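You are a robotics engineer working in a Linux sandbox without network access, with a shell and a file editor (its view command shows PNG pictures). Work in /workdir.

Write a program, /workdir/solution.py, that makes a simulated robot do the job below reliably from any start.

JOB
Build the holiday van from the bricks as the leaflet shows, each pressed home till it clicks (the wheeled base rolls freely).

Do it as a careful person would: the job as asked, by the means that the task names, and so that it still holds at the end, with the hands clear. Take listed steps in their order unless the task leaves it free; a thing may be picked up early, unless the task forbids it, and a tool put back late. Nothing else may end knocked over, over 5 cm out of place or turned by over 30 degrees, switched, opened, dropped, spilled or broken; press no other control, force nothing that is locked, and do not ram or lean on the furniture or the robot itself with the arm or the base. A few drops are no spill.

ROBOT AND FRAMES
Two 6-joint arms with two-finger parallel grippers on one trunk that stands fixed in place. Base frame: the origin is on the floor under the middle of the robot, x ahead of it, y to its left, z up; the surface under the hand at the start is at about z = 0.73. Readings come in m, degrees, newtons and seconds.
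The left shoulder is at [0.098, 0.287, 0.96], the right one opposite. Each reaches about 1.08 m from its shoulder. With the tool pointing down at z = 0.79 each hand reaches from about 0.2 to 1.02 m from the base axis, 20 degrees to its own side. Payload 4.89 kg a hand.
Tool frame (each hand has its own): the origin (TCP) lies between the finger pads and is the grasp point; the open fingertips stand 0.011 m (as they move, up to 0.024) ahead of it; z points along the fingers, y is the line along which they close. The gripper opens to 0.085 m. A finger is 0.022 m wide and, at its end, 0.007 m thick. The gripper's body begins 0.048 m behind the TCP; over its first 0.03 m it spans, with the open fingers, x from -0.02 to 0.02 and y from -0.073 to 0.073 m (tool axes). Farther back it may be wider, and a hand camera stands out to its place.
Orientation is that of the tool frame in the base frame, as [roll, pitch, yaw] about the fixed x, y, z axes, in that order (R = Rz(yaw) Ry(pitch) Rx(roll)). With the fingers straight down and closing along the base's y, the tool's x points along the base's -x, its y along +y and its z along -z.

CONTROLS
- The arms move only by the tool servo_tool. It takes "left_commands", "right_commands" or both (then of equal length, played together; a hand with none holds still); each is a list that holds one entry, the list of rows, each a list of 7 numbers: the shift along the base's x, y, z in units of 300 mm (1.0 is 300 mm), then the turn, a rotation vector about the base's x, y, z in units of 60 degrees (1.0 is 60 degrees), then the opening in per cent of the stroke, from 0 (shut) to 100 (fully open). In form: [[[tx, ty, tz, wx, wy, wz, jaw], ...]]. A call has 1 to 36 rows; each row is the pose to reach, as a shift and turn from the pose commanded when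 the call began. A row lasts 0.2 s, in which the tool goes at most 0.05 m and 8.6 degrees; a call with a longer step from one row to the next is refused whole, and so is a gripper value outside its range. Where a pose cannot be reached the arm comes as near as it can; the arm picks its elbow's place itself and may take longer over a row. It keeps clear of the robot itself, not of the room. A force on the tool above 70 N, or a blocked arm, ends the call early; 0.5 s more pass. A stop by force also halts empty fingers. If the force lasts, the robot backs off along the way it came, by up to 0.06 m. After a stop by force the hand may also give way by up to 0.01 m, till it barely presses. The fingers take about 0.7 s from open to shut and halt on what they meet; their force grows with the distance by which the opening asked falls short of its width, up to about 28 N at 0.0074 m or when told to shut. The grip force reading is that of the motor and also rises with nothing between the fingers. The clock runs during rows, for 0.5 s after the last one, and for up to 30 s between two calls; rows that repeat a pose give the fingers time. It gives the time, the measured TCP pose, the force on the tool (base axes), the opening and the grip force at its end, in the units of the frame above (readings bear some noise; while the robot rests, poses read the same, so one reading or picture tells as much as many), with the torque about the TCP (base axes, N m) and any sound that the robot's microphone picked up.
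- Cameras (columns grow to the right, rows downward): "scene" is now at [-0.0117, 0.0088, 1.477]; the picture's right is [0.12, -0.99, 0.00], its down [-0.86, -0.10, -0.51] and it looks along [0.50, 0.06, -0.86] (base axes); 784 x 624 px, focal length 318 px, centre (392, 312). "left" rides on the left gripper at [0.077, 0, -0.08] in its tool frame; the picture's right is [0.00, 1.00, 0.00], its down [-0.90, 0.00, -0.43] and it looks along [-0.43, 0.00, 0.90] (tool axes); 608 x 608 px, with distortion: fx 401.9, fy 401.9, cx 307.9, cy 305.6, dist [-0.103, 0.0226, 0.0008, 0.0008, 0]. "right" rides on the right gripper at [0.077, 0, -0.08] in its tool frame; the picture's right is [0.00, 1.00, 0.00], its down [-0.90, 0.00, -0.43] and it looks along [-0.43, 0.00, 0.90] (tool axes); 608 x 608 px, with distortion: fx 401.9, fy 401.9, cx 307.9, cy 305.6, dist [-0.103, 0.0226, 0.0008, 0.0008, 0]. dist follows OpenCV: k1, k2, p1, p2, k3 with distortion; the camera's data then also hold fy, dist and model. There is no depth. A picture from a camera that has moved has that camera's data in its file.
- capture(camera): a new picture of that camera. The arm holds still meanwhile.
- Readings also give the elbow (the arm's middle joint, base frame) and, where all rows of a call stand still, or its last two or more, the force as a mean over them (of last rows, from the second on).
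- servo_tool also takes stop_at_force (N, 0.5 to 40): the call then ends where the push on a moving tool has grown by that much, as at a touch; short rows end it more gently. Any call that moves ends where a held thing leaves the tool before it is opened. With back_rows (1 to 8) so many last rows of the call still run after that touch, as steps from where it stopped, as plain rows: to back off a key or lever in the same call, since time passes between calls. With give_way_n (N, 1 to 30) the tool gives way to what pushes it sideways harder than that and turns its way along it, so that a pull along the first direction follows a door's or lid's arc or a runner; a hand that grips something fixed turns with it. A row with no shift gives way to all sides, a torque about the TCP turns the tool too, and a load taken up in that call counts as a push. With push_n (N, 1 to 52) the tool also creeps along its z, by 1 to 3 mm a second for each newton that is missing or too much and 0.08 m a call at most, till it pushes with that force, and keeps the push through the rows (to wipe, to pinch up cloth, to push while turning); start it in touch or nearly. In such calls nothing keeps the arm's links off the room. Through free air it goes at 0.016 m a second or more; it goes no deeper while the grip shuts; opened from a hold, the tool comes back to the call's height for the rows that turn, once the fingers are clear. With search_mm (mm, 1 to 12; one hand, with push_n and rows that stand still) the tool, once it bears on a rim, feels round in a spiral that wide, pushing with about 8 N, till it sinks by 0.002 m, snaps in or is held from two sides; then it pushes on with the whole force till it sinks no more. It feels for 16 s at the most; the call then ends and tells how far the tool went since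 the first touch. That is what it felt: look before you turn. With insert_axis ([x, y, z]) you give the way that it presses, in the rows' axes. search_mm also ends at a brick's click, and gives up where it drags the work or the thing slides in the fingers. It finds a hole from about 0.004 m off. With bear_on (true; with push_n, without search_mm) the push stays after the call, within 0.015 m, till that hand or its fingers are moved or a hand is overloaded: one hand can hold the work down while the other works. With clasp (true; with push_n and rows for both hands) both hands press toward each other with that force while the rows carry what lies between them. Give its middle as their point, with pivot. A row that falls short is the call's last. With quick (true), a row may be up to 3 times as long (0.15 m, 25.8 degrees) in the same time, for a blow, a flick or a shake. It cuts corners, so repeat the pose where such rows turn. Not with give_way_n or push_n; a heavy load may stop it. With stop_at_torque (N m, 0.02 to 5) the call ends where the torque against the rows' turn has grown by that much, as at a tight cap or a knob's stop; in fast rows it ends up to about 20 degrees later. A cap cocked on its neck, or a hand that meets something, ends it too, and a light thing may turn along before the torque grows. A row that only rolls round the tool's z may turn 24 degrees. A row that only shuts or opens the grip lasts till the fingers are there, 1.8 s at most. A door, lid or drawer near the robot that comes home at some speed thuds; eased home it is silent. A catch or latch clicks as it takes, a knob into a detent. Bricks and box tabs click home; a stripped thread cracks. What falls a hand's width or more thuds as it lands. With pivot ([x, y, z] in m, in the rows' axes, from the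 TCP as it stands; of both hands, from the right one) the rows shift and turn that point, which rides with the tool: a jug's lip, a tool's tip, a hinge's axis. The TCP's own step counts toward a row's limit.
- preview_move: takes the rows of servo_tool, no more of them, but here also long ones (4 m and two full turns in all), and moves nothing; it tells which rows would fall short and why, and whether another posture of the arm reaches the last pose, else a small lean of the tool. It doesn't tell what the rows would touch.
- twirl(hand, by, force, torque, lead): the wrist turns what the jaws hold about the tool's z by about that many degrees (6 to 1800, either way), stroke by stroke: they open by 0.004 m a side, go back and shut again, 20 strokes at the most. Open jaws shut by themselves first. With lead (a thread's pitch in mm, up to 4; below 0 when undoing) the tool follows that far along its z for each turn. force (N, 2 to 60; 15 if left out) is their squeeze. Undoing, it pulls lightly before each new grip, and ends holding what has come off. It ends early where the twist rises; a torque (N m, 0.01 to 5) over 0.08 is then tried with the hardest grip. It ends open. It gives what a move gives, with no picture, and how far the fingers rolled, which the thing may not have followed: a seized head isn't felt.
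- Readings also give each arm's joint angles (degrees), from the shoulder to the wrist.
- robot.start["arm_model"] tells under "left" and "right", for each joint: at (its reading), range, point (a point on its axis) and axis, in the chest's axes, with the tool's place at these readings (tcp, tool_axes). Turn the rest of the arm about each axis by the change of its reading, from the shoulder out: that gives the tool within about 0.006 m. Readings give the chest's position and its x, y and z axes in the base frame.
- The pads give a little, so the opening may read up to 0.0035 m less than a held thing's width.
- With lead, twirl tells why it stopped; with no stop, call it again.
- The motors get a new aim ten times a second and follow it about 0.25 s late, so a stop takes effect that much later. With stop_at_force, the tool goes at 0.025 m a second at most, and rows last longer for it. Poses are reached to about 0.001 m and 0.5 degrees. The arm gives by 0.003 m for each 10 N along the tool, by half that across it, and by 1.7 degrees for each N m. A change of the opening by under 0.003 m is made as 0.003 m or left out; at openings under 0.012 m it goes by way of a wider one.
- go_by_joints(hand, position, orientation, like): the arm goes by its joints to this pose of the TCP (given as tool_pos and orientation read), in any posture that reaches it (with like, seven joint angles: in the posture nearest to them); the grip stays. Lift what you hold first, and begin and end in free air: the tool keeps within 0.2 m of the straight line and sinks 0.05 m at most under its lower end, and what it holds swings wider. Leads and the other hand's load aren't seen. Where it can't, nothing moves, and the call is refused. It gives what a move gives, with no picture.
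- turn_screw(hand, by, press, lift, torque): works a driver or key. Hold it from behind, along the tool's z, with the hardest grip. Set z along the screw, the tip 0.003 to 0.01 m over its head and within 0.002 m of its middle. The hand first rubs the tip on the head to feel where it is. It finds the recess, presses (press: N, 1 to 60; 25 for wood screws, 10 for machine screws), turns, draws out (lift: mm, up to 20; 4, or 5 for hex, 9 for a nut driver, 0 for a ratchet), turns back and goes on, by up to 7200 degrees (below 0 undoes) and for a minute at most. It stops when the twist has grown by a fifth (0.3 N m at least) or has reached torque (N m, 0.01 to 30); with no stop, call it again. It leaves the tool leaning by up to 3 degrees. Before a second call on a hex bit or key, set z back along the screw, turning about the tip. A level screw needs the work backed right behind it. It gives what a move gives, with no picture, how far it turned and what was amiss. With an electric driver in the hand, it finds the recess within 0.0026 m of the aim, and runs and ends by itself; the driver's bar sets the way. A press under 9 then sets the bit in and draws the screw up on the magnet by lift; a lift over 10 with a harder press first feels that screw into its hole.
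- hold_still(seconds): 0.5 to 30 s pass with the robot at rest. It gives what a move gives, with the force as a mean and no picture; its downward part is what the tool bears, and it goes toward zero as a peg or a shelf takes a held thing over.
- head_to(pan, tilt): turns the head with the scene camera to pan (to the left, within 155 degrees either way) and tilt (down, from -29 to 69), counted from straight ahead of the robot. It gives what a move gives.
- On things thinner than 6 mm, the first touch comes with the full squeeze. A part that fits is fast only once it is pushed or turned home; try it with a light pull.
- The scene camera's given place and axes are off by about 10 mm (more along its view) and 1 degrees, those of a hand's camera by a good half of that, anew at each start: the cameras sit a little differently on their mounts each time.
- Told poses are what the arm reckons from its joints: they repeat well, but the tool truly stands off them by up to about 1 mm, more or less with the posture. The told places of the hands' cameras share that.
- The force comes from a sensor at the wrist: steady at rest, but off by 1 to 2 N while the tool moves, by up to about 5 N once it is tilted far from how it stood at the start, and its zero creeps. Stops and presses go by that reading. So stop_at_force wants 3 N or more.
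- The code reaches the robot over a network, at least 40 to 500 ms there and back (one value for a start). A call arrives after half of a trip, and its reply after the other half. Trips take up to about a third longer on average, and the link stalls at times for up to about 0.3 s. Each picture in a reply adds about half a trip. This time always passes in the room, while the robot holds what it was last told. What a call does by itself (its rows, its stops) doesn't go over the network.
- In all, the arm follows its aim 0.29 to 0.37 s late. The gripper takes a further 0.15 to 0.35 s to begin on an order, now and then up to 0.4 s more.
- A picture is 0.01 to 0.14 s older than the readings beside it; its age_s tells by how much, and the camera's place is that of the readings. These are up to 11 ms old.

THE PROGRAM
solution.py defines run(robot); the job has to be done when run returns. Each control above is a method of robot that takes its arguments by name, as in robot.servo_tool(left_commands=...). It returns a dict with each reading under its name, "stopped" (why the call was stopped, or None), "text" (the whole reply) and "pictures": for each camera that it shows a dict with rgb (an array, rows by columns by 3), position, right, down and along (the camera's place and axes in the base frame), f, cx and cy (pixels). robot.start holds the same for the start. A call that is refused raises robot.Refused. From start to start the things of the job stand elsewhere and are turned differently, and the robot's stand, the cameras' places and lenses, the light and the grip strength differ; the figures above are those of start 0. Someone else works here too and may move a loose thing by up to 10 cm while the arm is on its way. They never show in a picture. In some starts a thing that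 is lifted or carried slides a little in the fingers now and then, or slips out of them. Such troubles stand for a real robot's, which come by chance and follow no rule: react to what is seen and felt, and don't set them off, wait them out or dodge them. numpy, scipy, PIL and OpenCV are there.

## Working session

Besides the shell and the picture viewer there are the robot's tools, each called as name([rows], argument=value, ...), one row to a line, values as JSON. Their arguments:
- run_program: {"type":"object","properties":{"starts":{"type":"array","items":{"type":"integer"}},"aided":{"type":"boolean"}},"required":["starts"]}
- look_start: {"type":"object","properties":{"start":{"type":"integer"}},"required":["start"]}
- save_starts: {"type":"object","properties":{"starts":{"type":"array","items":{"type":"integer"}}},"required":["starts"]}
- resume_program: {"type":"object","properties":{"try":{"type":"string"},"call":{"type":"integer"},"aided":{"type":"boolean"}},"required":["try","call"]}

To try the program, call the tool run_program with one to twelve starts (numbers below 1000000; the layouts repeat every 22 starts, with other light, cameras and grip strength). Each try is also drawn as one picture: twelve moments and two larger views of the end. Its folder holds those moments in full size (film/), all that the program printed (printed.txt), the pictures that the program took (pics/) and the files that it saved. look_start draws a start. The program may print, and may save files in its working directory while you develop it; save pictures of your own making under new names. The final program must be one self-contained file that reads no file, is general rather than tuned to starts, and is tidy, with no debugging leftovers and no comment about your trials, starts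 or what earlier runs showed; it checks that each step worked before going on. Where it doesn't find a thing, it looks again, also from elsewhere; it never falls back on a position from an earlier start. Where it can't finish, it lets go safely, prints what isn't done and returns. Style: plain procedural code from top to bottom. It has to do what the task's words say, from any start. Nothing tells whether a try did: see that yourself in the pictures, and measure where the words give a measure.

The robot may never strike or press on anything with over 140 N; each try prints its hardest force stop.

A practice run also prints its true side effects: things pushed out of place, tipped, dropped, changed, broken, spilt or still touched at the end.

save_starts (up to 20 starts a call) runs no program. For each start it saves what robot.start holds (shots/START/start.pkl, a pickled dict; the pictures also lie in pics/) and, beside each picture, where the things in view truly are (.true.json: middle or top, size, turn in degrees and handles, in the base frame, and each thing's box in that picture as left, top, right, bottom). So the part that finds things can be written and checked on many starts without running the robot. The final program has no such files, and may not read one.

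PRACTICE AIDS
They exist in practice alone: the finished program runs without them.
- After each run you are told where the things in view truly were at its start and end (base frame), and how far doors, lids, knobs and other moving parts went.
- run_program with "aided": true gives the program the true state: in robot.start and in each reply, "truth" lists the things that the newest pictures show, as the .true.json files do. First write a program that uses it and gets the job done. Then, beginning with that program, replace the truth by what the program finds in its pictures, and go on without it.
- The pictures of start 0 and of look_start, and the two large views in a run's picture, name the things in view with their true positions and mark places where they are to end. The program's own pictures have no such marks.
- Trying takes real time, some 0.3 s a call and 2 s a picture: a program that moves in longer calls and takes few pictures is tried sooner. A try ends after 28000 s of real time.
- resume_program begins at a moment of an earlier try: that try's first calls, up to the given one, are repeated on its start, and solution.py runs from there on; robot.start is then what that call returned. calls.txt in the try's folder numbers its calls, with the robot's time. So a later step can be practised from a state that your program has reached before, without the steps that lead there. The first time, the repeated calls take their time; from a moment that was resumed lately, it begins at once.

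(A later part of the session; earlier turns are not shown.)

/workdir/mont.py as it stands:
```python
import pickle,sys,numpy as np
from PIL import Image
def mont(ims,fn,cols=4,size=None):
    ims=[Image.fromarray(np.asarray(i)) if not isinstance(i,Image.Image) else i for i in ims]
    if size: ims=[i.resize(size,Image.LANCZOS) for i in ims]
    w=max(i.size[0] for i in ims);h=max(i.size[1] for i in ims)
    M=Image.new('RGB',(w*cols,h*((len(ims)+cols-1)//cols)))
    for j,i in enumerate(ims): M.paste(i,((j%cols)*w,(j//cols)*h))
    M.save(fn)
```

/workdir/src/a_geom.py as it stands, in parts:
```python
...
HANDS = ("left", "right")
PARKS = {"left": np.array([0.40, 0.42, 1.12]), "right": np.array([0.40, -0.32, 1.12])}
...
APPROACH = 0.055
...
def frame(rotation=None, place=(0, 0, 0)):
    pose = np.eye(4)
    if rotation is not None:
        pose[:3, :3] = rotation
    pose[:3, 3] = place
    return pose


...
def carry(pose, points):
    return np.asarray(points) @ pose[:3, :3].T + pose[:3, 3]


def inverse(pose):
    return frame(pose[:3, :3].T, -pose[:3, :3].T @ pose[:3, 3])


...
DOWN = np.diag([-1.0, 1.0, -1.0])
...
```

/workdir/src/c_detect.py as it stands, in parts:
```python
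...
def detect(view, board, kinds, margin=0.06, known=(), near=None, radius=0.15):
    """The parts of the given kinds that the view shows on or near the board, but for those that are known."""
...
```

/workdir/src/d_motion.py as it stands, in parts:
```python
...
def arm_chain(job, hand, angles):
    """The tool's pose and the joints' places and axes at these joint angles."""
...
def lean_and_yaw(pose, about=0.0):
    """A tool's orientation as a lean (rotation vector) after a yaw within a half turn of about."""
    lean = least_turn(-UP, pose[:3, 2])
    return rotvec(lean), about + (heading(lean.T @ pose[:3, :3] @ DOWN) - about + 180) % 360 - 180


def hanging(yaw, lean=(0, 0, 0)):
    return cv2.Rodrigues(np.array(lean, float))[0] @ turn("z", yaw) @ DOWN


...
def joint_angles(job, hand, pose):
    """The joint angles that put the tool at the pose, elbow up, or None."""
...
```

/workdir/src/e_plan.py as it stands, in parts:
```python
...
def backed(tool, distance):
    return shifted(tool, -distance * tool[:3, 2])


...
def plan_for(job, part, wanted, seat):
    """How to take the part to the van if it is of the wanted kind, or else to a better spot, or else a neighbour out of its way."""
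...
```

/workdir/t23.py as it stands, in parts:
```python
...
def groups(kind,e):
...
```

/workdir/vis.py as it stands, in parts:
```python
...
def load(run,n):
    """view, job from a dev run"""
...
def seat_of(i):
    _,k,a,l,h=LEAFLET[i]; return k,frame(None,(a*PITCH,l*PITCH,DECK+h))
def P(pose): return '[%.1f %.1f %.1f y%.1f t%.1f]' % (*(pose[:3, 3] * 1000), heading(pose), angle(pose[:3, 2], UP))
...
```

```bash
cd /workdir; sed -n '796,806p' runs/021_start108/log.txt | cut -c1-220; cat > t36.py <<'E'
from vis import *
import re
run='021_start108'
L=open('runs/%s/log.txt'%run).read().split('\n')
n=[int(re.search(r'view(\d+)',l).group(1)) for l in L[:803] if 'look ' in l][-1]
v,job=load(run,n); kind,seat=seat_of(len(job['built']))
print(P(job['board']))
part=[p for p in job['parts'] if p['kind']=='red'][0]
f=detect(v,job['board'],['red'],0.12,[job['van']]); part=f[0]; job['parts']=[part]
plan=plan_for(job,part,kind,seat); t=backed(plan['tool'],APPROACH); print(P(t), t[:3,2])
def show(name,pose):
    a=joint_angles(job,'right',pose); tool,places,axes=arm_chain(job,'right',a)
    print(name,a.round(0)); print((carry(inverse(job['board']),np.r_[places,[tool[:3,3]]])*1000).round(0).T)
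show('goal',t)
lean,yaw=lean_and_yaw(t)
show('blocked',frame(hanging(yaw,lean*13.9/np.degrees(np.linalg.norm(lean))),(0.4572,-0.4099,0.8326)))
show('park',frame(DOWN,PARKS['right']))
print(job['arms']['right'])
E
python3 t36.py; grep -l "blocked" runs/*/log.txt
```

```text
1705 393    . l 15  [400.0 420.2 1120.2 y179.8 t179.8] [0.  0.2 0.2] F [0.5, -0.3, -0.5] w43.6 t859 
1707 394    . r 11  [457.4 -395.2 830.6 y-134.1 t179.7] [-0.4   0.55 -0.16] F [-0.4, -0.2, 0.4] w69.6 t862 
1708 395    look right view102
1709 395    = detect (red[456.7 -389.8 738.1 y43.3 t23.8] s0.74/1.00 r300) 
1709 395   < inspect red[456.7 -389.8 738.1 y43.3 t23.8] s0.74/1.00 r300 
1709 395   = plan_for <right red tool[456.7 -402.0 765.5 y-136.7 t156.2] w32/43 BUILD> 
1709 395   > grasp (<right red tool[456.7 -402.0 765.5 y-136.7 t156.2] w32/43 BUILD>)
1712 396    . r 7  [457.2 -409.9 832.6 y-134.3 t166.1] [ 0.43 14.26 16.73] F [0.0, 0.0, 0.7] w42.8 t866 STOP stopped in row 6 (right hand): the arm was blocked (forearm on something outside); the commanded pose is now th
1713 397    . r 3  [457.3 -397.4 831.6 y-134.2 t165.3] [ 0.53 26.76 15.73] F [-0.1, 0.4, 0.2] w42.8 t868 STOP stopped in row 2 (right hand): the arm was blocked (forearm on something outside); the commanded pose is now t
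1713 397   < grasp False 
1713 397   = plan_for <right red tool[456.7 -402.0 765.5 y-41.6 t156.2] w32/43 BUILD> 
[500.1 15.2 742.0 y-0.3 t0.0]
[456.8 -424.2 815.9 y-136.7 t156.2] [-0.    0.4  -0.91]
goal [-33.   9.   0. 136. 131.  70. -82.]
[[-438. -362. -362. -381. -191. -122.  -41.  -41.]
 [-437. -322. -322. -466. -590. -484. -497. -440.]
 [ 218.  218.  218.  638.  319.  319.  204.   74.]]
blocked [-26.   4.   0. 137. 135.  78. -73.]
[[-438. -377. -377. -407. -186. -130.  -41.  -42.]
 [-437. -314. -314. -445. -553. -439. -459. -425.]
 [ 218.  218.  218.  642.  337.  337.  228.   91.]]
park [ -6. -23.   0. 111.  89.  90.  -6.]
[[-438. -425. -425. -601. -211. -198.  -99.  -99.]
 [-437. -300. -300. -415. -453. -326. -336. -336.]
 [ 218.  218.  218.  610.  620.  620.  520.  378.]]
{'at': [0.1, 17.65, 0.0, 86.39, 104.07, 90.03, 0.11], 'range': [[-170.0, 170.0], [-95.0, 112.0], [0.0, 0.0], [2.0, 164.0], [-66.0, 273.0], [-170.0, 170.0], [-175.0, 175.0]], 'point': [[0.06, -0.42, 0.0], [0.0598, -0.282, 0.0], [0.0598, -0.282, 0.0], [0.1889, -0.4128, 0.405], [0.5691, -0.4121, 0.3099], [0.5689, -0.2851, 0.3099], [0.669, -0.285, 0.2099]], 'axis': [[0.0, 0.0, 1.0], [-0.0018, 1.0, 0.0], [0.0, 0.0, 0.0], [-0.0018, 1.0, 0.0], [0.0018, -1.0, 0.0], [-1.0, -0.0018, -0.0005], [0.0005, -0.0005, -1.0]], 'slides': [False, False, False, False, False, False, False], 'tcp': [0.669, -0.285, 0.0679], 'tool_axes': [[-1.0, 0.0001, -0.0005], [0.0001, 1.0, -0.0005], [0.0005, -0.0005, -1.0]]}
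runs/020_start66/log.txt
runs/021_start108/log.txt
runs/021_start94/log.txt
```

```bash
cd /workdir; grep -n "blocked" runs/020_start66/log.txt runs/021_start94/log.txt | cut -c1-250; grep -h "< survey" runs/02[01]*/log.txt | cut -c1-90; python3 - <<'E'
import json,glob
for s in range(22):
    fs=glob.glob('/workdir/shots/%d/pics/*scene*.true.json'%s)
    t=json.load(open(fs[0])); t=t['things'] if isinstance(t,dict) else t
    print(s,[(a['name'],[round(x,3) for x in a['centre']],[round(x,2) for x in a['size']],a.get('yaw')) for a in t if 'size' in a and not any(k in a['name'] for k in ('two-by','window','plate','round','wheel'))])
E
```

```text
runs/020_start66/log.txt:502:1147 259    . l 12  [417.5 334.2 800.9 y-149.7 t118.8] [ 38.68  23.21 -56.74] F [1.0, -0.2, -0.2] w75.6 t522 STOP stopped in row 2 (left hand): the arm was blocked; the commanded pose is now the measured one
runs/021_start94/log.txt:516: 948 247    . r 7  [404.8 -459.2 832.0 y-88.3 t158.9] [-0.67 15.84 27.94] F [1.4, -0.2, -0.6] w74.3 t490 STOP stopped in row 7 (right hand): the arm was blocked (forearm on something outside); the commanded pose is now th
runs/021_start94/log.txt:517: 950 248    . r 2  [404.6 -453.9 818.2 y-88.1 t157.5] [-0.87 21.14 14.14] F [1.2, -0.5, -0.5] w74.3 t492 STOP stopped in row 2 (right hand): the arm was blocked (forearm on something outside); the commanded pose is now th
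runs/021_start94/log.txt:528: 960 252    . r 8  [403.8 -456.5 824.6 y91.5 t158.0] [-1.65 20.28 21.1 ] F [1.6, -0.6, -0.3] w74.3 t503 STOP stopped in row 7 (right hand): the arm was blocked (forearm on something outside); the commanded pose is now the
runs/021_start94/log.txt:529: 961 253    . r 3  [403.4 -448.3 819.6 y91.8 t156.3] [-2.05 28.48 16.1 ] F [0.7, -0.6, -0.1] w74.3 t505 STOP stopped in row 3 (right hand): the arm was blocked (forearm on something outside); the commanded pose is now the
runs/021_start94/log.txt:540: 972 257    . r 7  [405.2 -453.9 819.9 y-88.2 t157.9] [-0.72 12.85 12.7 ] F [1.4, -0.6, 0.2] w74.3 t517 STOP stopped in row 7 (right hand): the arm was blocked; the commanded pose is now the measured one
runs/021_start94/log.txt:541: 973 258    . r 2  [406.3 -463.1 811.2 y-88.2 t157.2] [0.38 3.65 4.  ] F [1.5, 0.2, -0.3] w74.3 t518 STOP stopped in row 2 (right hand): the arm was blocked (forearm on something outside); the commanded pose is now the me
 292  42  < survey None [446.9 9.2 742.0 y-1.3 t0.0] n=14
 246  42  < survey None [605.0 -78.6 742.0 y-0.1 t0.0] n=14
 348  42  < survey None [681.8 94.1 742.0 y44.4 t0.0] n=14
 332  42  < survey None [697.1 88.7 742.0 y45.1 t0.0] n=14
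 227  42  < survey None [455.0 19.4 742.0 y-0.2 t0.0] n=14
 296  42  < survey None [696.3 83.9 742.0 y44.9 t0.0] n=14
 345  42  < survey None [455.0 -79.4 742.0 y-0.1 t0.0] n=14
 328  42  < survey None [391.5 -78.8 742.0 y-0.2 t0.0] n=14
 339  42  < survey None [753.4 95.5 742.0 y45.4 t0.0] n=14
2451 448   < survey None [753.4 95.5 742.0 y45.4 t0.0] n=1
2493 461   < survey None [753.4 95.5 742.0 y45.4 t0.0] n=1
 292  42  < survey None [697.0 89.0 742.0 y45.1 t0.0] n=14
 328  42  < survey None [455.9 -31.5 742.0 y-0.0 t0.0] n=14
 327  42  < survey None [600.4 -27.9 742.0 y0.0 t0.0] n=14
 332  42  < survey None [555.8 -29.5 742.0 y-0.1 t0.0] n=14
 263  42  < survey None [546.6 3.3 742.0 y0.3 t0.0] n=14
 196  42  < survey None [555.6 18.9 742.0 y-0.0 t0.0] n=14
 340  42  < survey None [506.2 -80.6 742.0 y-0.0 t0.0] n=14
1850 455   < survey None [506.2 -80.6 742.0 y-0.0 t0.0] n=0
1927 480   < survey None [506.2 -80.6 742.0 y-0.0 t0.0] n=1
1957 492   < survey None [506.2 -80.6 742.0 y-0.0 t0.0] n=1
 315  42  < survey None [500.1 15.2 742.0 y-0.3 t0.0] n=14
 340  42  < survey None [682.2 93.8 742.0 y44.2 t0.0] n=15
 379  42  < survey None [594.5 23.2 742.0 y-0.8 t0.0] n=14
 201  42  < survey None [505.5 -29.4 742.0 y-0.0 t0.0] n=14
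 336  42  < survey None [500.7 -21.8 742.0 y-0.5 t0.0] n=14
 294  42  < survey None [505.9 19.8 742.0 y-0.0 t0.0] n=14
 357  42  < survey None [605.0 -31.1 742.0 y0.0 t0.0] n=14
0 []
1 []
2 []
3 []
4 []
5 []
6 [('brick board', [0.505, -0.03, 0.736], [0.8, 0.34, 0.01], -90.0)]
7 []
8 []
9 []
10 []
11 []
12 []
13 []
14 [('brick board', [0.555, -0.03, 0.736], [0.8, 0.34, 0.01], -90.0)]
15 []
16 []
17 []
18 []
19 []
20 []
21 [('van leaflet', [0.779, 0.03, 0.863], [0.42, 0.19, 0.27], -99.0)]
```

```bash
cd /workdir; cat > t37.py <<'E'
from vis import *
import re,sys
np.set_printoptions(precision=0)
for run in ('021_start108','021_start94'):
    L=open('runs/%s/log.txt'%run).read().split('\n')
    v,job=load(run,20)
    for l in L:
        m=re.search(r'\. r .*?\[([-\d.]+) ([-\d.]+) ([-\d.]+) y([-\d.]+) t([-\d.]+)\]',l)
        if not m: continue
        x,y,z,yaw,t=map(float,m.groups())
        if y>-385: continue
        lean=np.radians([180-t,0,0]); pose=frame(hanging(yaw+180,lean),np.array([x,y,z])/1000)
        a=joint_angles(job,'right',pose)
        if a is None: continue
        tool,places,axes=arm_chain(job,'right',a); b=carry(inverse(job['board']),places)*1000
        print(run[9:],l[5:9],'%.1f'%t,'elbow',b[3],'w1',b[4],'pan %.0f'%a[0],'BLOCK' if 'blocked' in l else '')
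# all views
out=[]
for f in glob.glob('runs/02[01]*/view*.pkl'):
    v=pickle.load(open(f,'rb')); job=v['job']
    if job['board'] is None: continue
    for h in HANDS:
        tool,places,axes=arm_chain(job,h,v['now'][h+'_joint angles']); b=carry(inverse(job['board']),places)*1000
        out.append((b[4][1],h,f[5:],b[3],b[4]))
out.sort(key=lambda o:o[0])
for o in out[:14]+out[-10:]: print(*o[1:])
E
python3 t37.py
```

```text
108 394  179.7 elbow [-401. -441.  642.] w1 [-172. -506.  331.] pan -16 
108 396  166.1 elbow [-407. -445.  642.] w1 [-187. -553.  337.] pan -26 BLOCK
108 397  165.3 elbow [-406. -445.  642.] w1 [-185. -547.  335.] pan -25 BLOCK
108 398  180.0 elbow [-407. -439.  642.] w1 [-173. -505.  334.] pan -16 
108 400  169.1 elbow [-411. -442.  642.] w1 [-186. -544.  338.] pan -25 
108 401  165.1 elbow [-412. -442.  642.] w1 [-189. -547.  338.] pan -25 BLOCK
108 402  162.7 elbow [-407. -444.  642.] w1 [-189. -547.  333.] pan -26 BLOCK
108 403  179.7 elbow [-406. -439.  642.] w1 [-174. -506.  333.] pan -16 
108 405  166.0 elbow [-410. -443.  642.] w1 [-188. -554.  339.] pan -27 BLOCK
108 406  165.0 elbow [-408. -444.  642.] w1 [-186. -548.  337.] pan -25 BLOCK
108 407  179.9 elbow [-407. -439.  642.] w1 [-173. -505.  335.] pan -16 
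108 409  166.2 elbow [-406. -445.  642.] w1 [-181. -553.  340.] pan -26 BLOCK
108 410  165.6 elbow [-404. -445.  642.] w1 [-179. -546.  336.] pan -25 BLOCK
108 411  174.8 elbow [-408. -440.  642.] w1 [-177. -519.  336.] pan -19 
108 412  179.8 elbow [-407. -439.  642.] w1 [-173. -505.  335.] pan -16 
108 414  167.9 elbow [-408. -444.  642.] w1 [-184. -550.  338.] pan -26 
108 415  165.9 elbow [-409. -443.  642.] w1 [-185. -546.  338.] pan -25 BLOCK
108 416  164.6 elbow [-402. -446.  642.] w1 [-183. -546.  332.] pan -25 BLOCK
108 417  176.8 elbow [-407. -440.  642.] w1 [-176. -514.  334.] pan -18 
108 418  180.0 elbow [-406. -439.  642.] w1 [-173. -505.  334.] pan -16 
108 420  164.4 elbow [-409. -443.  642.] w1 [-186. -546.  337.] pan -25 BLOCK
108 421  163.7 elbow [-400. -447.  641.] w1 [-182. -545.  331.] pan -25 BLOCK
108 422  179.7 elbow [-407. -439.  642.] w1 [-173. -506.  334.] pan -16 
108 424  164.8 elbow [-402. -446.  642.] w1 [-178. -547.  336.] pan -25 BLOCK
108 425  163.7 elbow [-395. -450.  641.] w1 [-177. -553.  332.] pan -26 BLOCK
108 426  179.7 elbow [-406. -439.  642.] w1 [-173. -507.  334.] pan -16 
108 428  163.0 elbow [-416. -442.  643.] w1 [-198. -562.  340.] pan -29 BLOCK
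108 429  162.4 elbow [-412. -444.  642.] w1 [-199. -563.  335.] pan -29 BLOCK
108 430  174.2 elbow [-409. -441.  642.] w1 [-182. -525.  334.] pan -21 
108 431  179.9 elbow [-404. -440.  642.] w1 [-172. -506.  333.] pan -16 
108 433  167.4 elbow [-418. -439.  643.] w1 [-195. -546.  339.] pan -26 
108 434  160.8 elbow [-402. -451.  641.] w1 [-206. -566.  322.] pan -31 
108 435  160.8 elbow [-334. -484.  628.] w1 [-195. -557.  268.] pan -28 
108 436  160.8 elbow [-334. -484.  628.] w1 [-195. -557.  268.] pan -28 
94 245  179.6 elbow [-458. -376.  643.] w1 [-248. -485.  330.] pan -27 
94 247  158.9 elbow [-444. -383.  643.] w1 [-257. -548.  341.] pan -42 BLOCK
94 248  157.5 elbow [-430. -395.  643.] w1 [-257. -548.  326.] pan -42 BLOCK
94 249  172.1 elbow [-455. -376.  643.] w1 [-253. -505.  333.] pan -33 
94 250  179.9 elbow [-460. -375.  643.] w1 [-247. -484.  332.] pan -27 
94 252  158.0 elbow [-437. -389.  643.] w1 [-258. -548.  333.] pan -42 BLOCK
94 253  156.3 elbow [-432. -393.  643.] w1 [-258. -548.  327.] pan -42 BLOCK
94 254  172.3 elbow [-457. -375.  643.] w1 [-253. -504.  333.] pan -32 
94 255  179.8 elbow [-461. -375.  643.] w1 [-247. -484.  333.] pan -27 
94 257  157.9 elbow [-432. -393.  643.] w1 [-256. -547.  328.] pan -41 BLOCK
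94 258  157.2 elbow [-420. -405.  642.] w1 [-256. -556.  320.] pan -43 BLOCK
94 259  179.9 elbow [-460. -376.  643.] w1 [-248. -484.  331.] pan -27 
94 261  165.9 elbow [-427. -396.  643.] w1 [-256. -532.  317.] pan -38 
94 262  165.9 elbow [-363. -443.  632.] w1 [-255. -523.  263.] pan -37 
94 263  165.9 elbow [-363. -443.  632.] w1 [-256. -523.  263.] pan -37 
right 021_start108/view109.pkl [-405. -440.  642.] [-171. -507.  334.]
right 021_start108/view102.pkl [-402. -441.  642.] [-173. -506.  331.]
right 021_start108/view108.pkl [-405. -439.  642.] [-171. -506.  335.]
right 021_start108/view104.pkl [-406. -439.  642.] [-174. -506.  333.]
right 021_start108/view107.pkl [-406. -439.  642.] [-173. -506.  334.]
right 021_start108/view105.pkl [-406. -439.  642.] [-172. -505.  334.]
right 021_start108/view110.pkl [-405. -440.  642.] [-173. -505.  333.]
right 021_start108/view106.pkl [-405. -439.  642.] [-171. -505.  335.]
right 021_start108/view103.pkl [-406. -439.  642.] [-172. -505.  334.]
right 021_start104/view097.pkl [-363. -454.  622.] [-101. -496.  333.]
right 021_start104/view070.pkl [-520. -425.  642.] [-282. -492.  338.]
right 021_start93/view091.pkl [-392. -459.  620.] [-121. -489.  339.]
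right 021_start103/view094.pkl [-420. -430.  638.] [-177. -486.  335.]
right 021_start100/view033.pkl [-436. -414.  629.] [-185. -484.  337.]
left 020_start83/view114.pkl [-425.  783.  603.] [-62. 635. 620.]
left 020_start83/view115.pkl [-425.  783.  603.] [-62. 635. 620.]
left 020_start83/view110.pkl [-424.  783.  603.] [-62. 635. 620.]
left 020_start83/view066.pkl [-424.  783.  603.] [-62. 635. 621.]
left 020_start83/view067.pkl [-424.  783.  603.] [-62. 635. 621.]
left 020_start83/view105.pkl [-425.  783.  603.] [-62. 635. 620.]
left 020_start83/view109.pkl [-424.  782.  603.] [-62. 635. 620.]
left 020_start83/view104.pkl [-426.  783.  603.] [-63. 635. 620.]
left 020_start83/view048.pkl [-425.  782.  603.] [-62. 636. 620.]
left 020_start83/view049.pkl [-425.  782.  603.] [-62. 636. 620.]
```

```bash
cd /workdir && ls && wc -l src/*.py
```

```text
__pycache__
devlib.py
devtail.py
ed.py
exp1.py
exp2.py
expcount
fix.pkl
lg.sh
mk.sh
mon.txt
mont.py
o.png
o1.txt
o2.txt
pics
rt4.sh
runs
shots
solution.py
src
st.py
start0
t1.py
t10.py
t11.py
t12.py
t13.py
t14.py
t2.py
t20.py
t21.py
t22.py
t23.py
t24.py
t25.py
t26.py
t27.py
t28.py
t29.py
t3.py
t30.py
t31.py
t32.py
t33.py
t34.py
t35.py
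t36.py
t37.py
t4.py
t5.py
t6.py
t7.py
t8.py
t9.py
vis.py
  340 src/a_geom.py
  158 src/b_vision.py
  368 src/c_detect.py
  198 src/d_motion.py
  193 src/e_plan.py
  596 src/f_task.py
 1853 total
```

```bash
cd /workdir && cat src/d_motion.py
```

```text
# ---------------------------------------------------------------- moving the arms

def tool_pose(job, hand):
    now = job["now"]
    return frame(Rotation.from_euler("xyz", now[hand + "_orientation"], degrees=True).as_matrix(), now[hand + "_tool_pos"])


def arm_chain(job, hand, angles):
    """The tool's pose and the joints' places and axes at these joint angles."""
    arm, move = job["arms"][hand], job["chest"]
    places, axes = [], []
    for at, point, axis, value in zip(arm["at"], arm["point"], arm["axis"], angles):
        places.append(carry(move, point))
        axes.append(move[:3, :3] @ axis)
        spin = turn(axis, value - at)
        move = move @ frame(spin, point - spin @ point)
    return move @ frame(np.transpose(arm["tool_axes"]), arm["tcp"]), np.array(places), np.array(axes)


def shoulder(job, hand):
    return carry(job["chest"], job["arms"][hand]["point"][0])


def bearing(job, hand, point):
    """The direction in which the point lies from the hand's shoulder."""
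    way = point - shoulder(job, hand)
    return np.degrees(np.arctan2(way[1], way[0]))


def lean_and_yaw(pose, about=0.0):
    """A tool's orientation as a lean (rotation vector) after a yaw within a half turn of about."""
    lean = least_turn(-UP, pose[:3, 2])
    return rotvec(lean), about + (heading(lean.T @ pose[:3, :3] @ DOWN) - about + 180) % 360 - 180


def hanging(yaw, lean=(0, 0, 0)):
    return cv2.Rodrigues(np.array(lean, float))[0] @ turn("z", yaw) @ DOWN


def sense(job, hand):
    """Which way the arm's first and last joints count; one arm mirrors the other."""
    return np.sign(job["arms"][hand]["axis"][0][2])


def joint_angles(job, hand, pose):
    """The joint angles that put the tool at the pose, elbow up, or None."""
    arm, way = job["arms"][hand], sense(job, hand)
    angles, (low, high) = np.array(arm["at"], float), np.transpose(arm["range"])
    swing = bearing(job, hand, pose[:3, 3] - 0.24 * pose[:3, 2]) - bearing(job, hand, carry(job["chest"], arm["tcp"]))
    angles[0] += way * swing
    angles[6] = angles[0] - way * lean_and_yaw(pose, way * angles[0])[1]
    for _ in range(20):
        tool, places, axes = arm_chain(job, hand, angles)
        miss = np.r_[pose[:3, 3] - tool[:3, 3], 0.3 * rotvec(pose[:3, :3] @ tool[:3, :3].T)]
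        if np.linalg.norm(miss) < MM:
            return angles if ((angles >= low + 3) & (angles <= high - 3) | (low == high)).all() else None
        slopes = np.c_[np.cross(axes, tool[:3, 3] - places), 0.3 * axes]
        step = np.degrees(slopes @ np.linalg.solve(slopes.T @ slopes + 1e-4 * np.eye(6), miss))
        angles += step * min(1, 25 / np.abs(step).max())
        angles[3] = max(angles[3], 5)
    return None


def arm_links(job, hand, angles):
    """Points along each of the arm's links: mount, shoulder, upper arm, forearm, two of the wrist, hand."""
    tool, places, _ = arm_chain(job, hand, angles)
    joints = np.r_[[places[0] - 0.15 * UP], places[[0, 1, 3, 4, 5, 6]], [tool[:3, 3]]]
    return np.linspace(joints[:-1], joints[1:], 8, axis=1)


def wrist_place(pose):
    return carry(pose, (0, 0, -0.242))


def reaches(job, hand, pose, bend=22):
    """Whether the arm gets there with the elbow bent, its links over the board and clear of all things and of the robot."""
    if any(np.linalg.norm(wrist_place(pose) - place) < 0.04 for place in job["barred"][hand]):
        return False
    angles = joint_angles(job, hand, pose)
    if angles is None or angles[3] < bend or not 20 < angles[5] < 160:
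        return False
    links = arm_links(job, hand, angles)
    outer = np.r_[links[4:6, 0], [wrist_place(pose), carry(pose, (0.085, 0, -0.1))]]
    x, y, z = carry(inverse(job["board"]), outer).T
    inside = (x < 0.2) & (np.abs(y) < 0.61) & (x + np.abs(y) < 0.7)
    high = z[:3] > 0.045 + np.array([clear_height(job, place) for place in outer[:3]]) - BOARD_Z
    return inside.all() and high.all() and cdist(np.vstack(links[3:]), job["parked"][HANDS[hand == "left"]]).min() > 0.18


def clear_height(job, place):
    """The height from which on nothing on the board is in the way near this place."""
    height = BOARD_Z + 0.065
    if job["van"] is None:
        return height + 0.06
    gap = np.linalg.norm((place - job["van"]["pose"][:3, 3])[:2])
    return max(height, np.interp(gap, (0.22, 0.3), (BOARD_Z + MODELS["van"]["high"][2] + 0.018, height)))


def raised(job, hand, pose):
    """The pose, lifted till the gripper and its load are clear of all things."""
    points = gripper_points(job["now"][hand + "_opening"])
    if job["held"] is not None and job["held"]["hand"] == hand:
        points = np.r_[points, carry(job["held"]["grip"], MODELS[job["held"]["kind"]]["corners"])]
    return shifted(pose, UP * max(0, clear_height(job, pose[:3, 3]) - carry(pose, points)[:, 2].min()))


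def listen(job, reply):
    """Notes a part's click as it goes home, and its pop as it comes loose again."""
    for line in reply.get("text", "").splitlines():
        if line.startswith("heard") and ("click" in line or "pop" in line):
            job["clicked"] = line.rfind("click") > line.rfind("pop")
            job["popped"] |= "pop" in line


def servo(job, hand, poses, start, **options):
    """One call that runs the tool through the poses, counted from the pose start; False if it was stopped."""
    steps = np.array([step_between(start, pose) for pose in poses]) / np.repeat([0.3, np.radians(60)], 3)
    jaws = float(np.clip(100 * job["jaws"][hand] / STROKE, 0, 100))
    job["now"] = job["robot"].servo_tool(**{hand + "_commands": [[step + [jaws] for step in steps.tolist()]]}, **options)
    listen(job, job["now"])
    return not job["now"]["stopped"]


def follow(job, hand, poses, stride=0.04, loaded=False, **options):
    """Moves the tool straight from pose to pose; False if it was stopped on the way.

    The tool stands a little off the arm's aim, anew after each move, and far off it
    when loaded. So the aim is kept count of, and only drawn toward the readings.
    """
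    path = [job["aims"][hand]]
    for pose in poses:
        last = path[-1]
        step = step_between(last, pose)
        count = int(np.ceil(max(np.linalg.norm(step[:3]) / stride, np.degrees(np.linalg.norm(step[3:])) / 7.1) - 1e-4))
        path += [nudged(last, step * (i + 1) / count, last[:3, 3]) for i in range(count)]
    path.append(path[-1])
    going = True
    while going and len(path) > 1:
        turned = [np.degrees(np.linalg.norm(step_between(path[0], pose)[3:])) for pose in path[:37]]
        end = next((i for i, degrees in enumerate(turned) if degrees > 115), len(turned) - 1)
        going = servo(job, hand, path[1:end + 1], path[0], **options)
        path = path[end:]
    miss = step_between(path[0], tool_pose(job, hand))
    share = 0 if going and loaded else 0.4 if going and np.linalg.norm(miss[:3]) < 1.5 * MM else 1
    job["aims"][hand] = nudged(path[0], share * miss, path[0][:3, 3])
    return going


def travel(job, hand, goal):
    """Moves the tool up, over the things on the board and down to the goal; notes where the arm falls short."""
    start, angles = tool_pose(job, hand), job["now"][hand + "_joint angles"]
    aim = joint_angles(job, hand, goal)
    lean0, yaw0 = lean_and_yaw(start, sense(job, hand) * (angles[0] - angles[6]))
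    lean1, yaw1 = lean_and_yaw(goal, bearing(job, hand, goal[:3, 3]) if aim is None else sense(job, hand) * (aim[0] - aim[6]))
    count = 1 + int(max(np.linalg.norm(goal[:3, 3] - start[:3, 3]) / 0.035,
                        (abs(yaw1 - yaw0) + np.degrees(np.linalg.norm(lean1 - lean0))) / 7))
    way = [raised(job, hand, frame(hanging(yaw0 + share * (yaw1 - yaw0), lean0 + share * (lean1 - lean0)),
                                   start[:3, 3] + share * (goal[:3, 3] - start[:3, 3])))
           for share in np.linspace(0, 1, count + 1)]
    if not follow(job, hand, way + [goal]):
        return False
    if 1.5 * MM < np.linalg.norm(tool_pose(job, hand)[:3, 3] - goal[:3, 3]) < 0.03:
        follow(job, hand, [goal])
    miss = step_between(tool_pose(job, hand), goal)
    if np.linalg.norm(miss[:3]) > 3 * MM or np.linalg.norm(miss[3:]) > np.radians(3):
        job["barred"][hand].append(wrist_place(goal))
        return False
    return True


def set_jaws(job, hand, opening):
    """Opens or shuts the fingers on the spot."""
    job["jaws"][hand] = opening
    follow(job, hand, [], loaded=True)


def park(job, hand):
    goal = frame(DOWN, PARKS[hand])
    if np.linalg.norm(tool_pose(job, hand)[:3, 3] - PARKS[hand]) > 0.02:
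        travel(job, hand, goal)


def take_turn(job, hand):
    """Gets the other hand out of this one's way."""
    park(job, HANDS[hand == "left"])


def viewpoint(job, hand, point, distance, yaw, lean=(0, 0, 0)):
    """A pose that aims the tool at the point, leaning to or from the shoulder as far as the reach asks, or None."""
    home = unit((shoulder(job, hand) - point) * (1, 1, 0))
    for extra in sorted(range(-30, 35, 5), key=abs):
        rotation = turn(np.cross(UP, home), extra) @ hanging(yaw, lean)
        pose = frame(rotation, point - distance * rotation[:, 2])
        if reaches(job, hand, pose):
            return pose
    return None
```

```bash
cd /workdir && cat src/f_task.py | head -330
```

```text
# ---------------------------------------------------------------- looking

def look(job, hand):
    reply = job["robot"].capture(camera=hand)
    listen(job, reply)
    view = make_view(reply["pictures"][hand], tool_pose(job, hand), job["now"][hand + "_opening"], job["fixes"][hand])
    if job["held"] is not None:
        view["hiding"].append(carry(view["tool"] @ job["held"]["grip"], 1.2 * MODELS[job["held"]["kind"]]["corners"]))
    return view


def look_from(job, hand, point, distance, yaw, lean=(0, 0, 0)):
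    """A view of the point from about that pose, or None if the hand can't get there."""
    pose = viewpoint(job, hand, point, distance, yaw, lean)
    if pose is None:
        return None
    take_turn(job, hand)
    travel(job, hand, raised(job, hand, pose))
    return look(job, hand)


def see_board(job):
    """Finds the board with the head's camera, turning the head till it stands out."""
    found = []
    for head in (None, (0, 55), (25, 50), (-25, 50), (0, 38)):
        if head is not None:
            job["now"] = job["robot"].head_to(pan=head[0], tilt=head[1])
        found.append(find_board([make_view(job["robot"].capture(camera="scene")["pictures"]["scene"])]))
        if found[-1][1] > 0.6:
            break
    job["board"], score = max(found, key=lambda one: one[1])
    return score > 0.45


def survey_views(job, round_):
    """Views that cover the board; later rounds look from other places."""
    across, yaw = ((-0.1, 0), (0.03, 0), (-0.05, 90))[round_ % 3]
    for hand, along in (("left", 0.31), ("left", 0.1), ("right", -0.1), ("right", -0.31)):
        turned = heading(job["board"]) - yaw * np.sign(along)
        view = look_from(job, hand, carry(job["board"], (across, along, 0)), 0.29, turned)
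        if view is not None:
            yield view


def track_van(job, view, radius=3 * MM, depth=3 * MM, blockers=(), spins=LEVEL):
    """Fits the van near where it was; the studs repeat, so the places one stud off are tried as well."""
    found = locate(view, MODELS["van"], job["van"]["pose"], radius, depth, blockers, spins)
    if found["support"] < 0.5 and radius < PITCH / 3:
        return track_van(job, view, PITCH / 2, depth, blockers, spins)
    hops = [fit([view], MODELS["van"], found["pose"] @ frame(None, PITCH * np.array(hop)), blockers=blockers, spins=spins)
            for hop in ((1, 0, 0), (-1, 0, 0), (0, 1, 0), (0, -1, 0))]
    second, found = sorted([found] + hops, key=lambda one: one["support"])[-2:]
    if found["support"] < np.clip(second["support"] + 0.1, 0.38, 0.5) or angle(found["pose"][:3, 2], UP) > 4:
        return False
    job["van"] = dict(found, kind="van", pose=found["pose"] if spins is FREE else upright(found["pose"]))
    return True


def seek_van(job, hand):
    """Looks for the van from high up, round its last place first and then all over the board."""
    places = [] if job["van"] is None else [job["van"]["pose"][:3, 3]]
    places += list(carry(job["board"], [(x, y, 0) for x in (-0.03, 0.08) for y in (0.1, -0.12, 0.28, -0.28)]))
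    for place, yaw in itertools.product(places, (0, 90)):
        view = look_from(job, hand, place, 0.27, heading(job["board"]) + yaw)
        found = [] if view is None else detect(view, job["board"], ["van"], 0.1)
        if found:
            before, job["van"] = job["van"], found[0]
            if track_van(job, view):
                return True
            job["van"] = before
    return False


def calibrate(job, hand):
    """Works out how the hand's camera sits on its mount, from views of the base."""
    corners, ahead = MODELS["van"]["corners"], heading(job["board"])
    views, poses = [], []
    for yaw, lean in ((0, (0, 0, 0)), (0, (0, -22, 0)), (0, (22, 0, 0)), (0, (-22, 0, 0)), (75, (0, 0, 0)), (-75, (0, 0, 0))):
        centre = middle_of(job["van"])
        view = look_from(job, hand, centre, 0.08, ahead + yaw, job["board"][:3, :3] @ np.radians(lean))
        before = job["van"]
        if view is not None and track_van(job, view, 7.8 * MM, 12 * MM, spins=FREE):
            views.append(view)
            poses.append(job["van"]["pose"])
            job["van"] = before if len(views) > 1 else job["van"]
    if len(views) < 4:
        return False
    seen = [carry(inverse(view["camera"]) @ pose, corners) for view, pose in zip(views, poses)]

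    def guess(x):
        return nudged(np.eye(4), x[:6], np.zeros(3)), nudged(poses[0], x[6:], poses[0][:3, 3])

    def misses(x):
        fix, base = guess(x)
        gaps = [carry(view["told"] @ fix, points) - carry(base, corners) for view, points in zip(views, seen)]
        return np.r_[np.ravel(gaps), 0.02 * x[:6], 0.3 * (base[2, 3] - BOARD_Z)] / MM

    best = least_squares(misses, np.zeros(12), x_scale=MM)
    if np.sqrt(np.mean(best.fun ** 2)) > 0.6:
        return False
    job["fixes"][hand], base = guess(best.x)
    job["van"] = dict(job["van"], pose=upright(base))
    return True


def loose_kinds(job):
    return sorted({kind for _, kind, *_ in LEAFLET[len(job["built"]):]})


def gap_between(part, place):
    return np.linalg.norm((middle_of(part) - place)[:2])


def at_van(job, part):
    """Whether a loose part lies on the van or right beside it."""
    points = carry(inverse(job["van"]["pose"]) @ part["pose"], MODELS[part["kind"]]["skin"])
    return (np.abs(points[:, :2]) < MODELS["van"]["high"][:2] + 2 * MM).all(1).any()


def note_parts(job, found, sure):
    """Takes new sightings into the list of loose parts; only a sure one ousts an older one."""
    for part in found:
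        same = [old for old in job["parts"] if gap_between(old, middle_of(part)) < 0.02]
        if sure(part, same) or not same:
            job["parts"] = [old for old in job["parts"] if all(old is not one for one in same)] + [part]


def survey(job, round_):
    """Lists the loose parts anew."""
    views = list(survey_views(job, round_))
    if round_ == 0:
        board = refine_board(views, find_board(views)[0])["pose"]
        job["board"] = frame(board[:3, :3], (*board[:2, 3], BOARD_Z))
    job["parts"] = []
    for view in views:
        known = [job["van"]] + [part for part in job["parts"] if part["shown"] > 0.95 and part["support"] > 0.65]
        found = detect(view, job["board"], loose_kinds(job), 0.12 if round_ else 0.06, known)
        note_parts(job, found, lambda part, same: all(part["rating"] > old["rating"] for old in same))


def inspect(job, hand, part, yaw):
    """Looks at a part and its neighbours from close by; gives it as it is now, or None if it is gone."""
    place = middle_of(part)
    view = look_from(job, hand, place, 0.085, yaw)
    if view is None:
        return None
    if gap_between(job["van"], place) < 0.15:
        track_van(job, view)
    job["parts"] = [old for old in job["parts"] if old is not part]
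    if at_van(job, part):
        van = [moved_solids(MODELS["van"]["bodies"], job["van"]["pose"])]
        again = dict(part, **locate(view, MODELS[part["kind"]], part["pose"], 4 * MM, 3 * MM, van))
        if again["support"] > 0.52:
            job["parts"].append(again)
            return again
    found = detect(view, job["board"], loose_kinds(job), 0.12, [job["van"]], place, 0.1)
    central = [one for one in found if gap_between(one, place) < np.interp(one["shown"], (0.55, 0.6, 0.89, 0.9), (0, 0.025, 0.025, 0.085))]
    for one in central:
        free = fit([view], MODELS[one["kind"]], one["pose"])
        if free["support"] > one["support"] + 0.03:
            one.update(free)
        if angle(one["pose"][:3, 2], UP) < 3 and abs(one["pose"][2, 3] - BOARD_Z) < 3 * MM:
            one["pose"] = shifted(upright(one["pose"]), 0.7 * (BOARD_Z - one["pose"][2, 3]) * UP)
    note_parts(job, found, lambda one, same: any(one is other for other in central))
    return next((one for one in central if gap_between(one, place) < 0.025), None)


def count_of(job, kind):
    return sum(part["kind"] == kind for part in job["parts"])


def missing_kinds(job):
    """The kinds of which fewer loose parts are known than the leaflet still needs."""
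    needed = [kind for _, kind, *_ in LEAFLET[len(job["built"]):]]
    return [kind for kind in loose_kinds(job) if count_of(job, kind) < needed.count(kind)]


def search_round(job, kind, place):
    """Looks for a part that has gone missing at this place, from several sides; whether it was found."""
    count = count_of(job, kind)
    near_van = gap_between(job["van"], place) < 0.13
    centre = middle_of(job["van"]) if near_van else np.r_[place[:2], BOARD_Z]
    for distance, yaw in ((0.12, 0), (0.12, 120), (0.12, -120), (0.2, 60), (0.2, -60)):
        hand = hands_for(job, centre)[0]
        job["jaws"][hand] = STROKE
        view = look_from(job, hand, centre, distance, bearing(job, hand, centre) + yaw)
        if view is None:
            continue
        stray = near_van and track_van(job, view) and detect_stray(view, job["board"], job["van"]["pose"], kind)
        found = [stray] if stray else []
        note_parts(job, found + detect(view, job["board"], loose_kinds(job), 0.15, [job["van"]] + found, centre, 0.22),
                   lambda part, same: False)
        if count_of(job, kind) > count:
            return True
    return False


def see_held(job, view, steady=False):
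    """Fits the held part anew, as it may have slid between the pads or turned about their line.

    Close to the van too few of its edges show to tell its distance. There it is
    held steady: if that fits at all, it has only slid along the fingers.
    """
    held, tool = job["held"], view["tool"]
    model, pose = MODELS[held["kind"]], tool @ held["grip"]
    spins = [tool[:3, 1]] + [pose[:3, 2]] * (held["kind"] == "green")
    van = [moved_solids(MODELS["van"]["bodies"], job["van"]["pose"])]
    best = first = locate(view, model, pose, 3 * MM, 3 * MM, van, spins)
    for degrees in (0, 10, -10, 22, -22, 38, -38) if first["support"] < 0.56 else ():
        swung = nudged(pose, np.r_[0, 0, 0, np.radians(degrees) * tool[:3, 1]], carry(pose, model["middle"]))
        other = locate(view, model, swung, 9 * MM, 9 * MM, van, spins)
        centred = abs(carry(inverse(tool) @ other["pose"], model["middle"])[1]) < 1.5 * MM
        if centred and other["support"] > max(best["support"], first["support"] + 0.08):
            best = other
    if best["support"] < 0.45:
        return False
    if steady:
        kept = fit([view], model, pose, blockers=van, spins=spins, shifts=tool[:3, 1:3].T)
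        best = kept if kept["support"] > best["support"] - 0.14 else best
    held["grip"] = inverse(tool) @ best["pose"]
    return True


# ---------------------------------------------------------------- handling the parts

def still_held(job):
    held = job["held"]
    return abs(job["now"][held["hand"] + "_opening"] - held["width"]) < 4 * MM


def grasp(job, plan):
    """Takes the part as planned; False if the fingers met something or shut on nothing."""
    hand, tool, part = plan["hand"], plan["tool"], plan["part"]
    job["jaws"][hand] = plan["opening"]
    if travel(job, hand, backed(tool, APPROACH)) and follow(job, hand, [tool], 4 * MM, stop_at_force=6):
        job["held"] = {"hand": hand, "kind": part["kind"], "grip": plan["grip"], "width": plan["width"]}
        set_jaws(job, hand, plan["width"] - SQUEEZE)
        if still_held(job):
            job["parts"] = [other for other in job["parts"] if other is not part]
            return True
        job["held"] = None
        set_jaws(job, hand, plan["opening"])
    job["failed"].append(tool)
    follow(job, hand, [backed(tool, APPROACH)])
    return False


def unload(job, hand):
    """Takes the force off without moving the tool."""
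    if job["now"][hand + "_wrist_force"][2] > 3:
        follow(job, hand, [tool_pose(job, hand)], 3 * MM, loaded=True)


def release(job):
    """Opens the fingers and backs the hand off; gives the part as it was left."""
    held, job["held"] = job["held"], None
    hand, tool = held["hand"], tool_pose(job, held["hand"])
    unload(job, hand)
    set_jaws(job, hand, held["width"] + 12 * MM)
    follow(job, hand, [backed(tool, APPROACH)], 0.02)
    return {"kind": held["kind"], "pose": tool @ held["grip"], "shown": 0.0, "support": 0.0, "rating": 0.0}


def note_loss(job):
    """The part has left the fingers; it will be looked for below them."""
    held, job["held"] = job["held"], None
    print("The", held["kind"], "slipped out of the fingers.")
    job["lost"].append((held["kind"], tool_pose(job, held["hand"])[:3, 3]))


def set_down(job, down):
    """Carries the held part to the tool pose down, lowers it till it touches and lets go."""
    held = job["held"]
    hand, wanted = held["hand"], down @ held["grip"]
    travel(job, hand, raised(job, hand, down))
    if still_held(job) and see_held(job, look(job, hand)):
        again = wanted @ inverse(held["grip"])
        points = carry(again, gripper_points(held["width"]))
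        down = again if floor_room(job, points) > 0 and reaches(job, hand, again) else down
    down = shifted(down, UP * (BOARD_Z - lowest(held["kind"], down @ held["grip"])))
    room = max(floor_room(job, carry(down, gripper_points(held["width"]))), MM)
    if still_held(job) and follow(job, hand, [shifted(down, 4 * MM * UP)], 4 * MM, stop_at_force=5):
        follow(job, hand, [shifted(down, -room * UP)], 0.8 * MM, stop_at_force=3)
    if not still_held(job):
        note_loss(job)
    elif tool_pose(job, hand)[2, 3] > down[2, 3] + 8 * MM and len(job["blocked"]) < 4:
        job["blocked"].append(wanted[None, :3, 3])
        put_back(job)
    else:
        job["parts"].append(release(job))


def put_back(job):
    """Sets the held part down on a free spot, the way it hangs in the fingers or upright."""
    held = job["held"]
    hand, tool = held["hand"], tool_pose(job, held["hand"])
    part = {"kind": held["kind"], "pose": tool @ held["grip"]}
    spots = free_spots(job, part, hand, HANDS)
    rest = np.eye(3) if angle(held["grip"][:3, 2], -UP) < 40 else part["pose"][:3, :3]
    down = plan_setting_down(job, part, hand, inverse(held["grip"]), rest, held["width"], spots)
    if down is None:
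        down = frame(tool[:3, :3], spots[0] if spots else job["board"][:3, 3])
    set_down(job, down)


def side_rises(job, kind, seat):
    """How high the van's parts rise right behind the seat and right ahead of it."""
    rises = [0.0, 0.0]
    for other, place in job["built"]:
        dx, dy, dz = place[:3, 3] - seat[:3, 3]
        long, wide = (np.add(KINDS[kind][:2], KINDS[other][:2])) * PITCH / 2
        if abs(abs(dx) - long) < MM and abs(dy) < wide - MM:
            rises[int(dx > 0)] = max(rises[int(dx > 0)], dz + KINDS[other][2])
    return rises


def aim(job, seat, offset):
    """The tool's pose that puts the held part at this offset from its seat."""
    return job["van"]["pose"] @ shifted(seat, offset) @ inverse(job["held"]["grip"])


def over_seat(job, seat):
    """Where the held part is, from its seat."""
    held = job["held"]
    return (inverse(job["van"]["pose"] @ seat) @ tool_pose(job, held["hand"]) @ held["grip"])[:3, 3]


def measure(job, steady):
```

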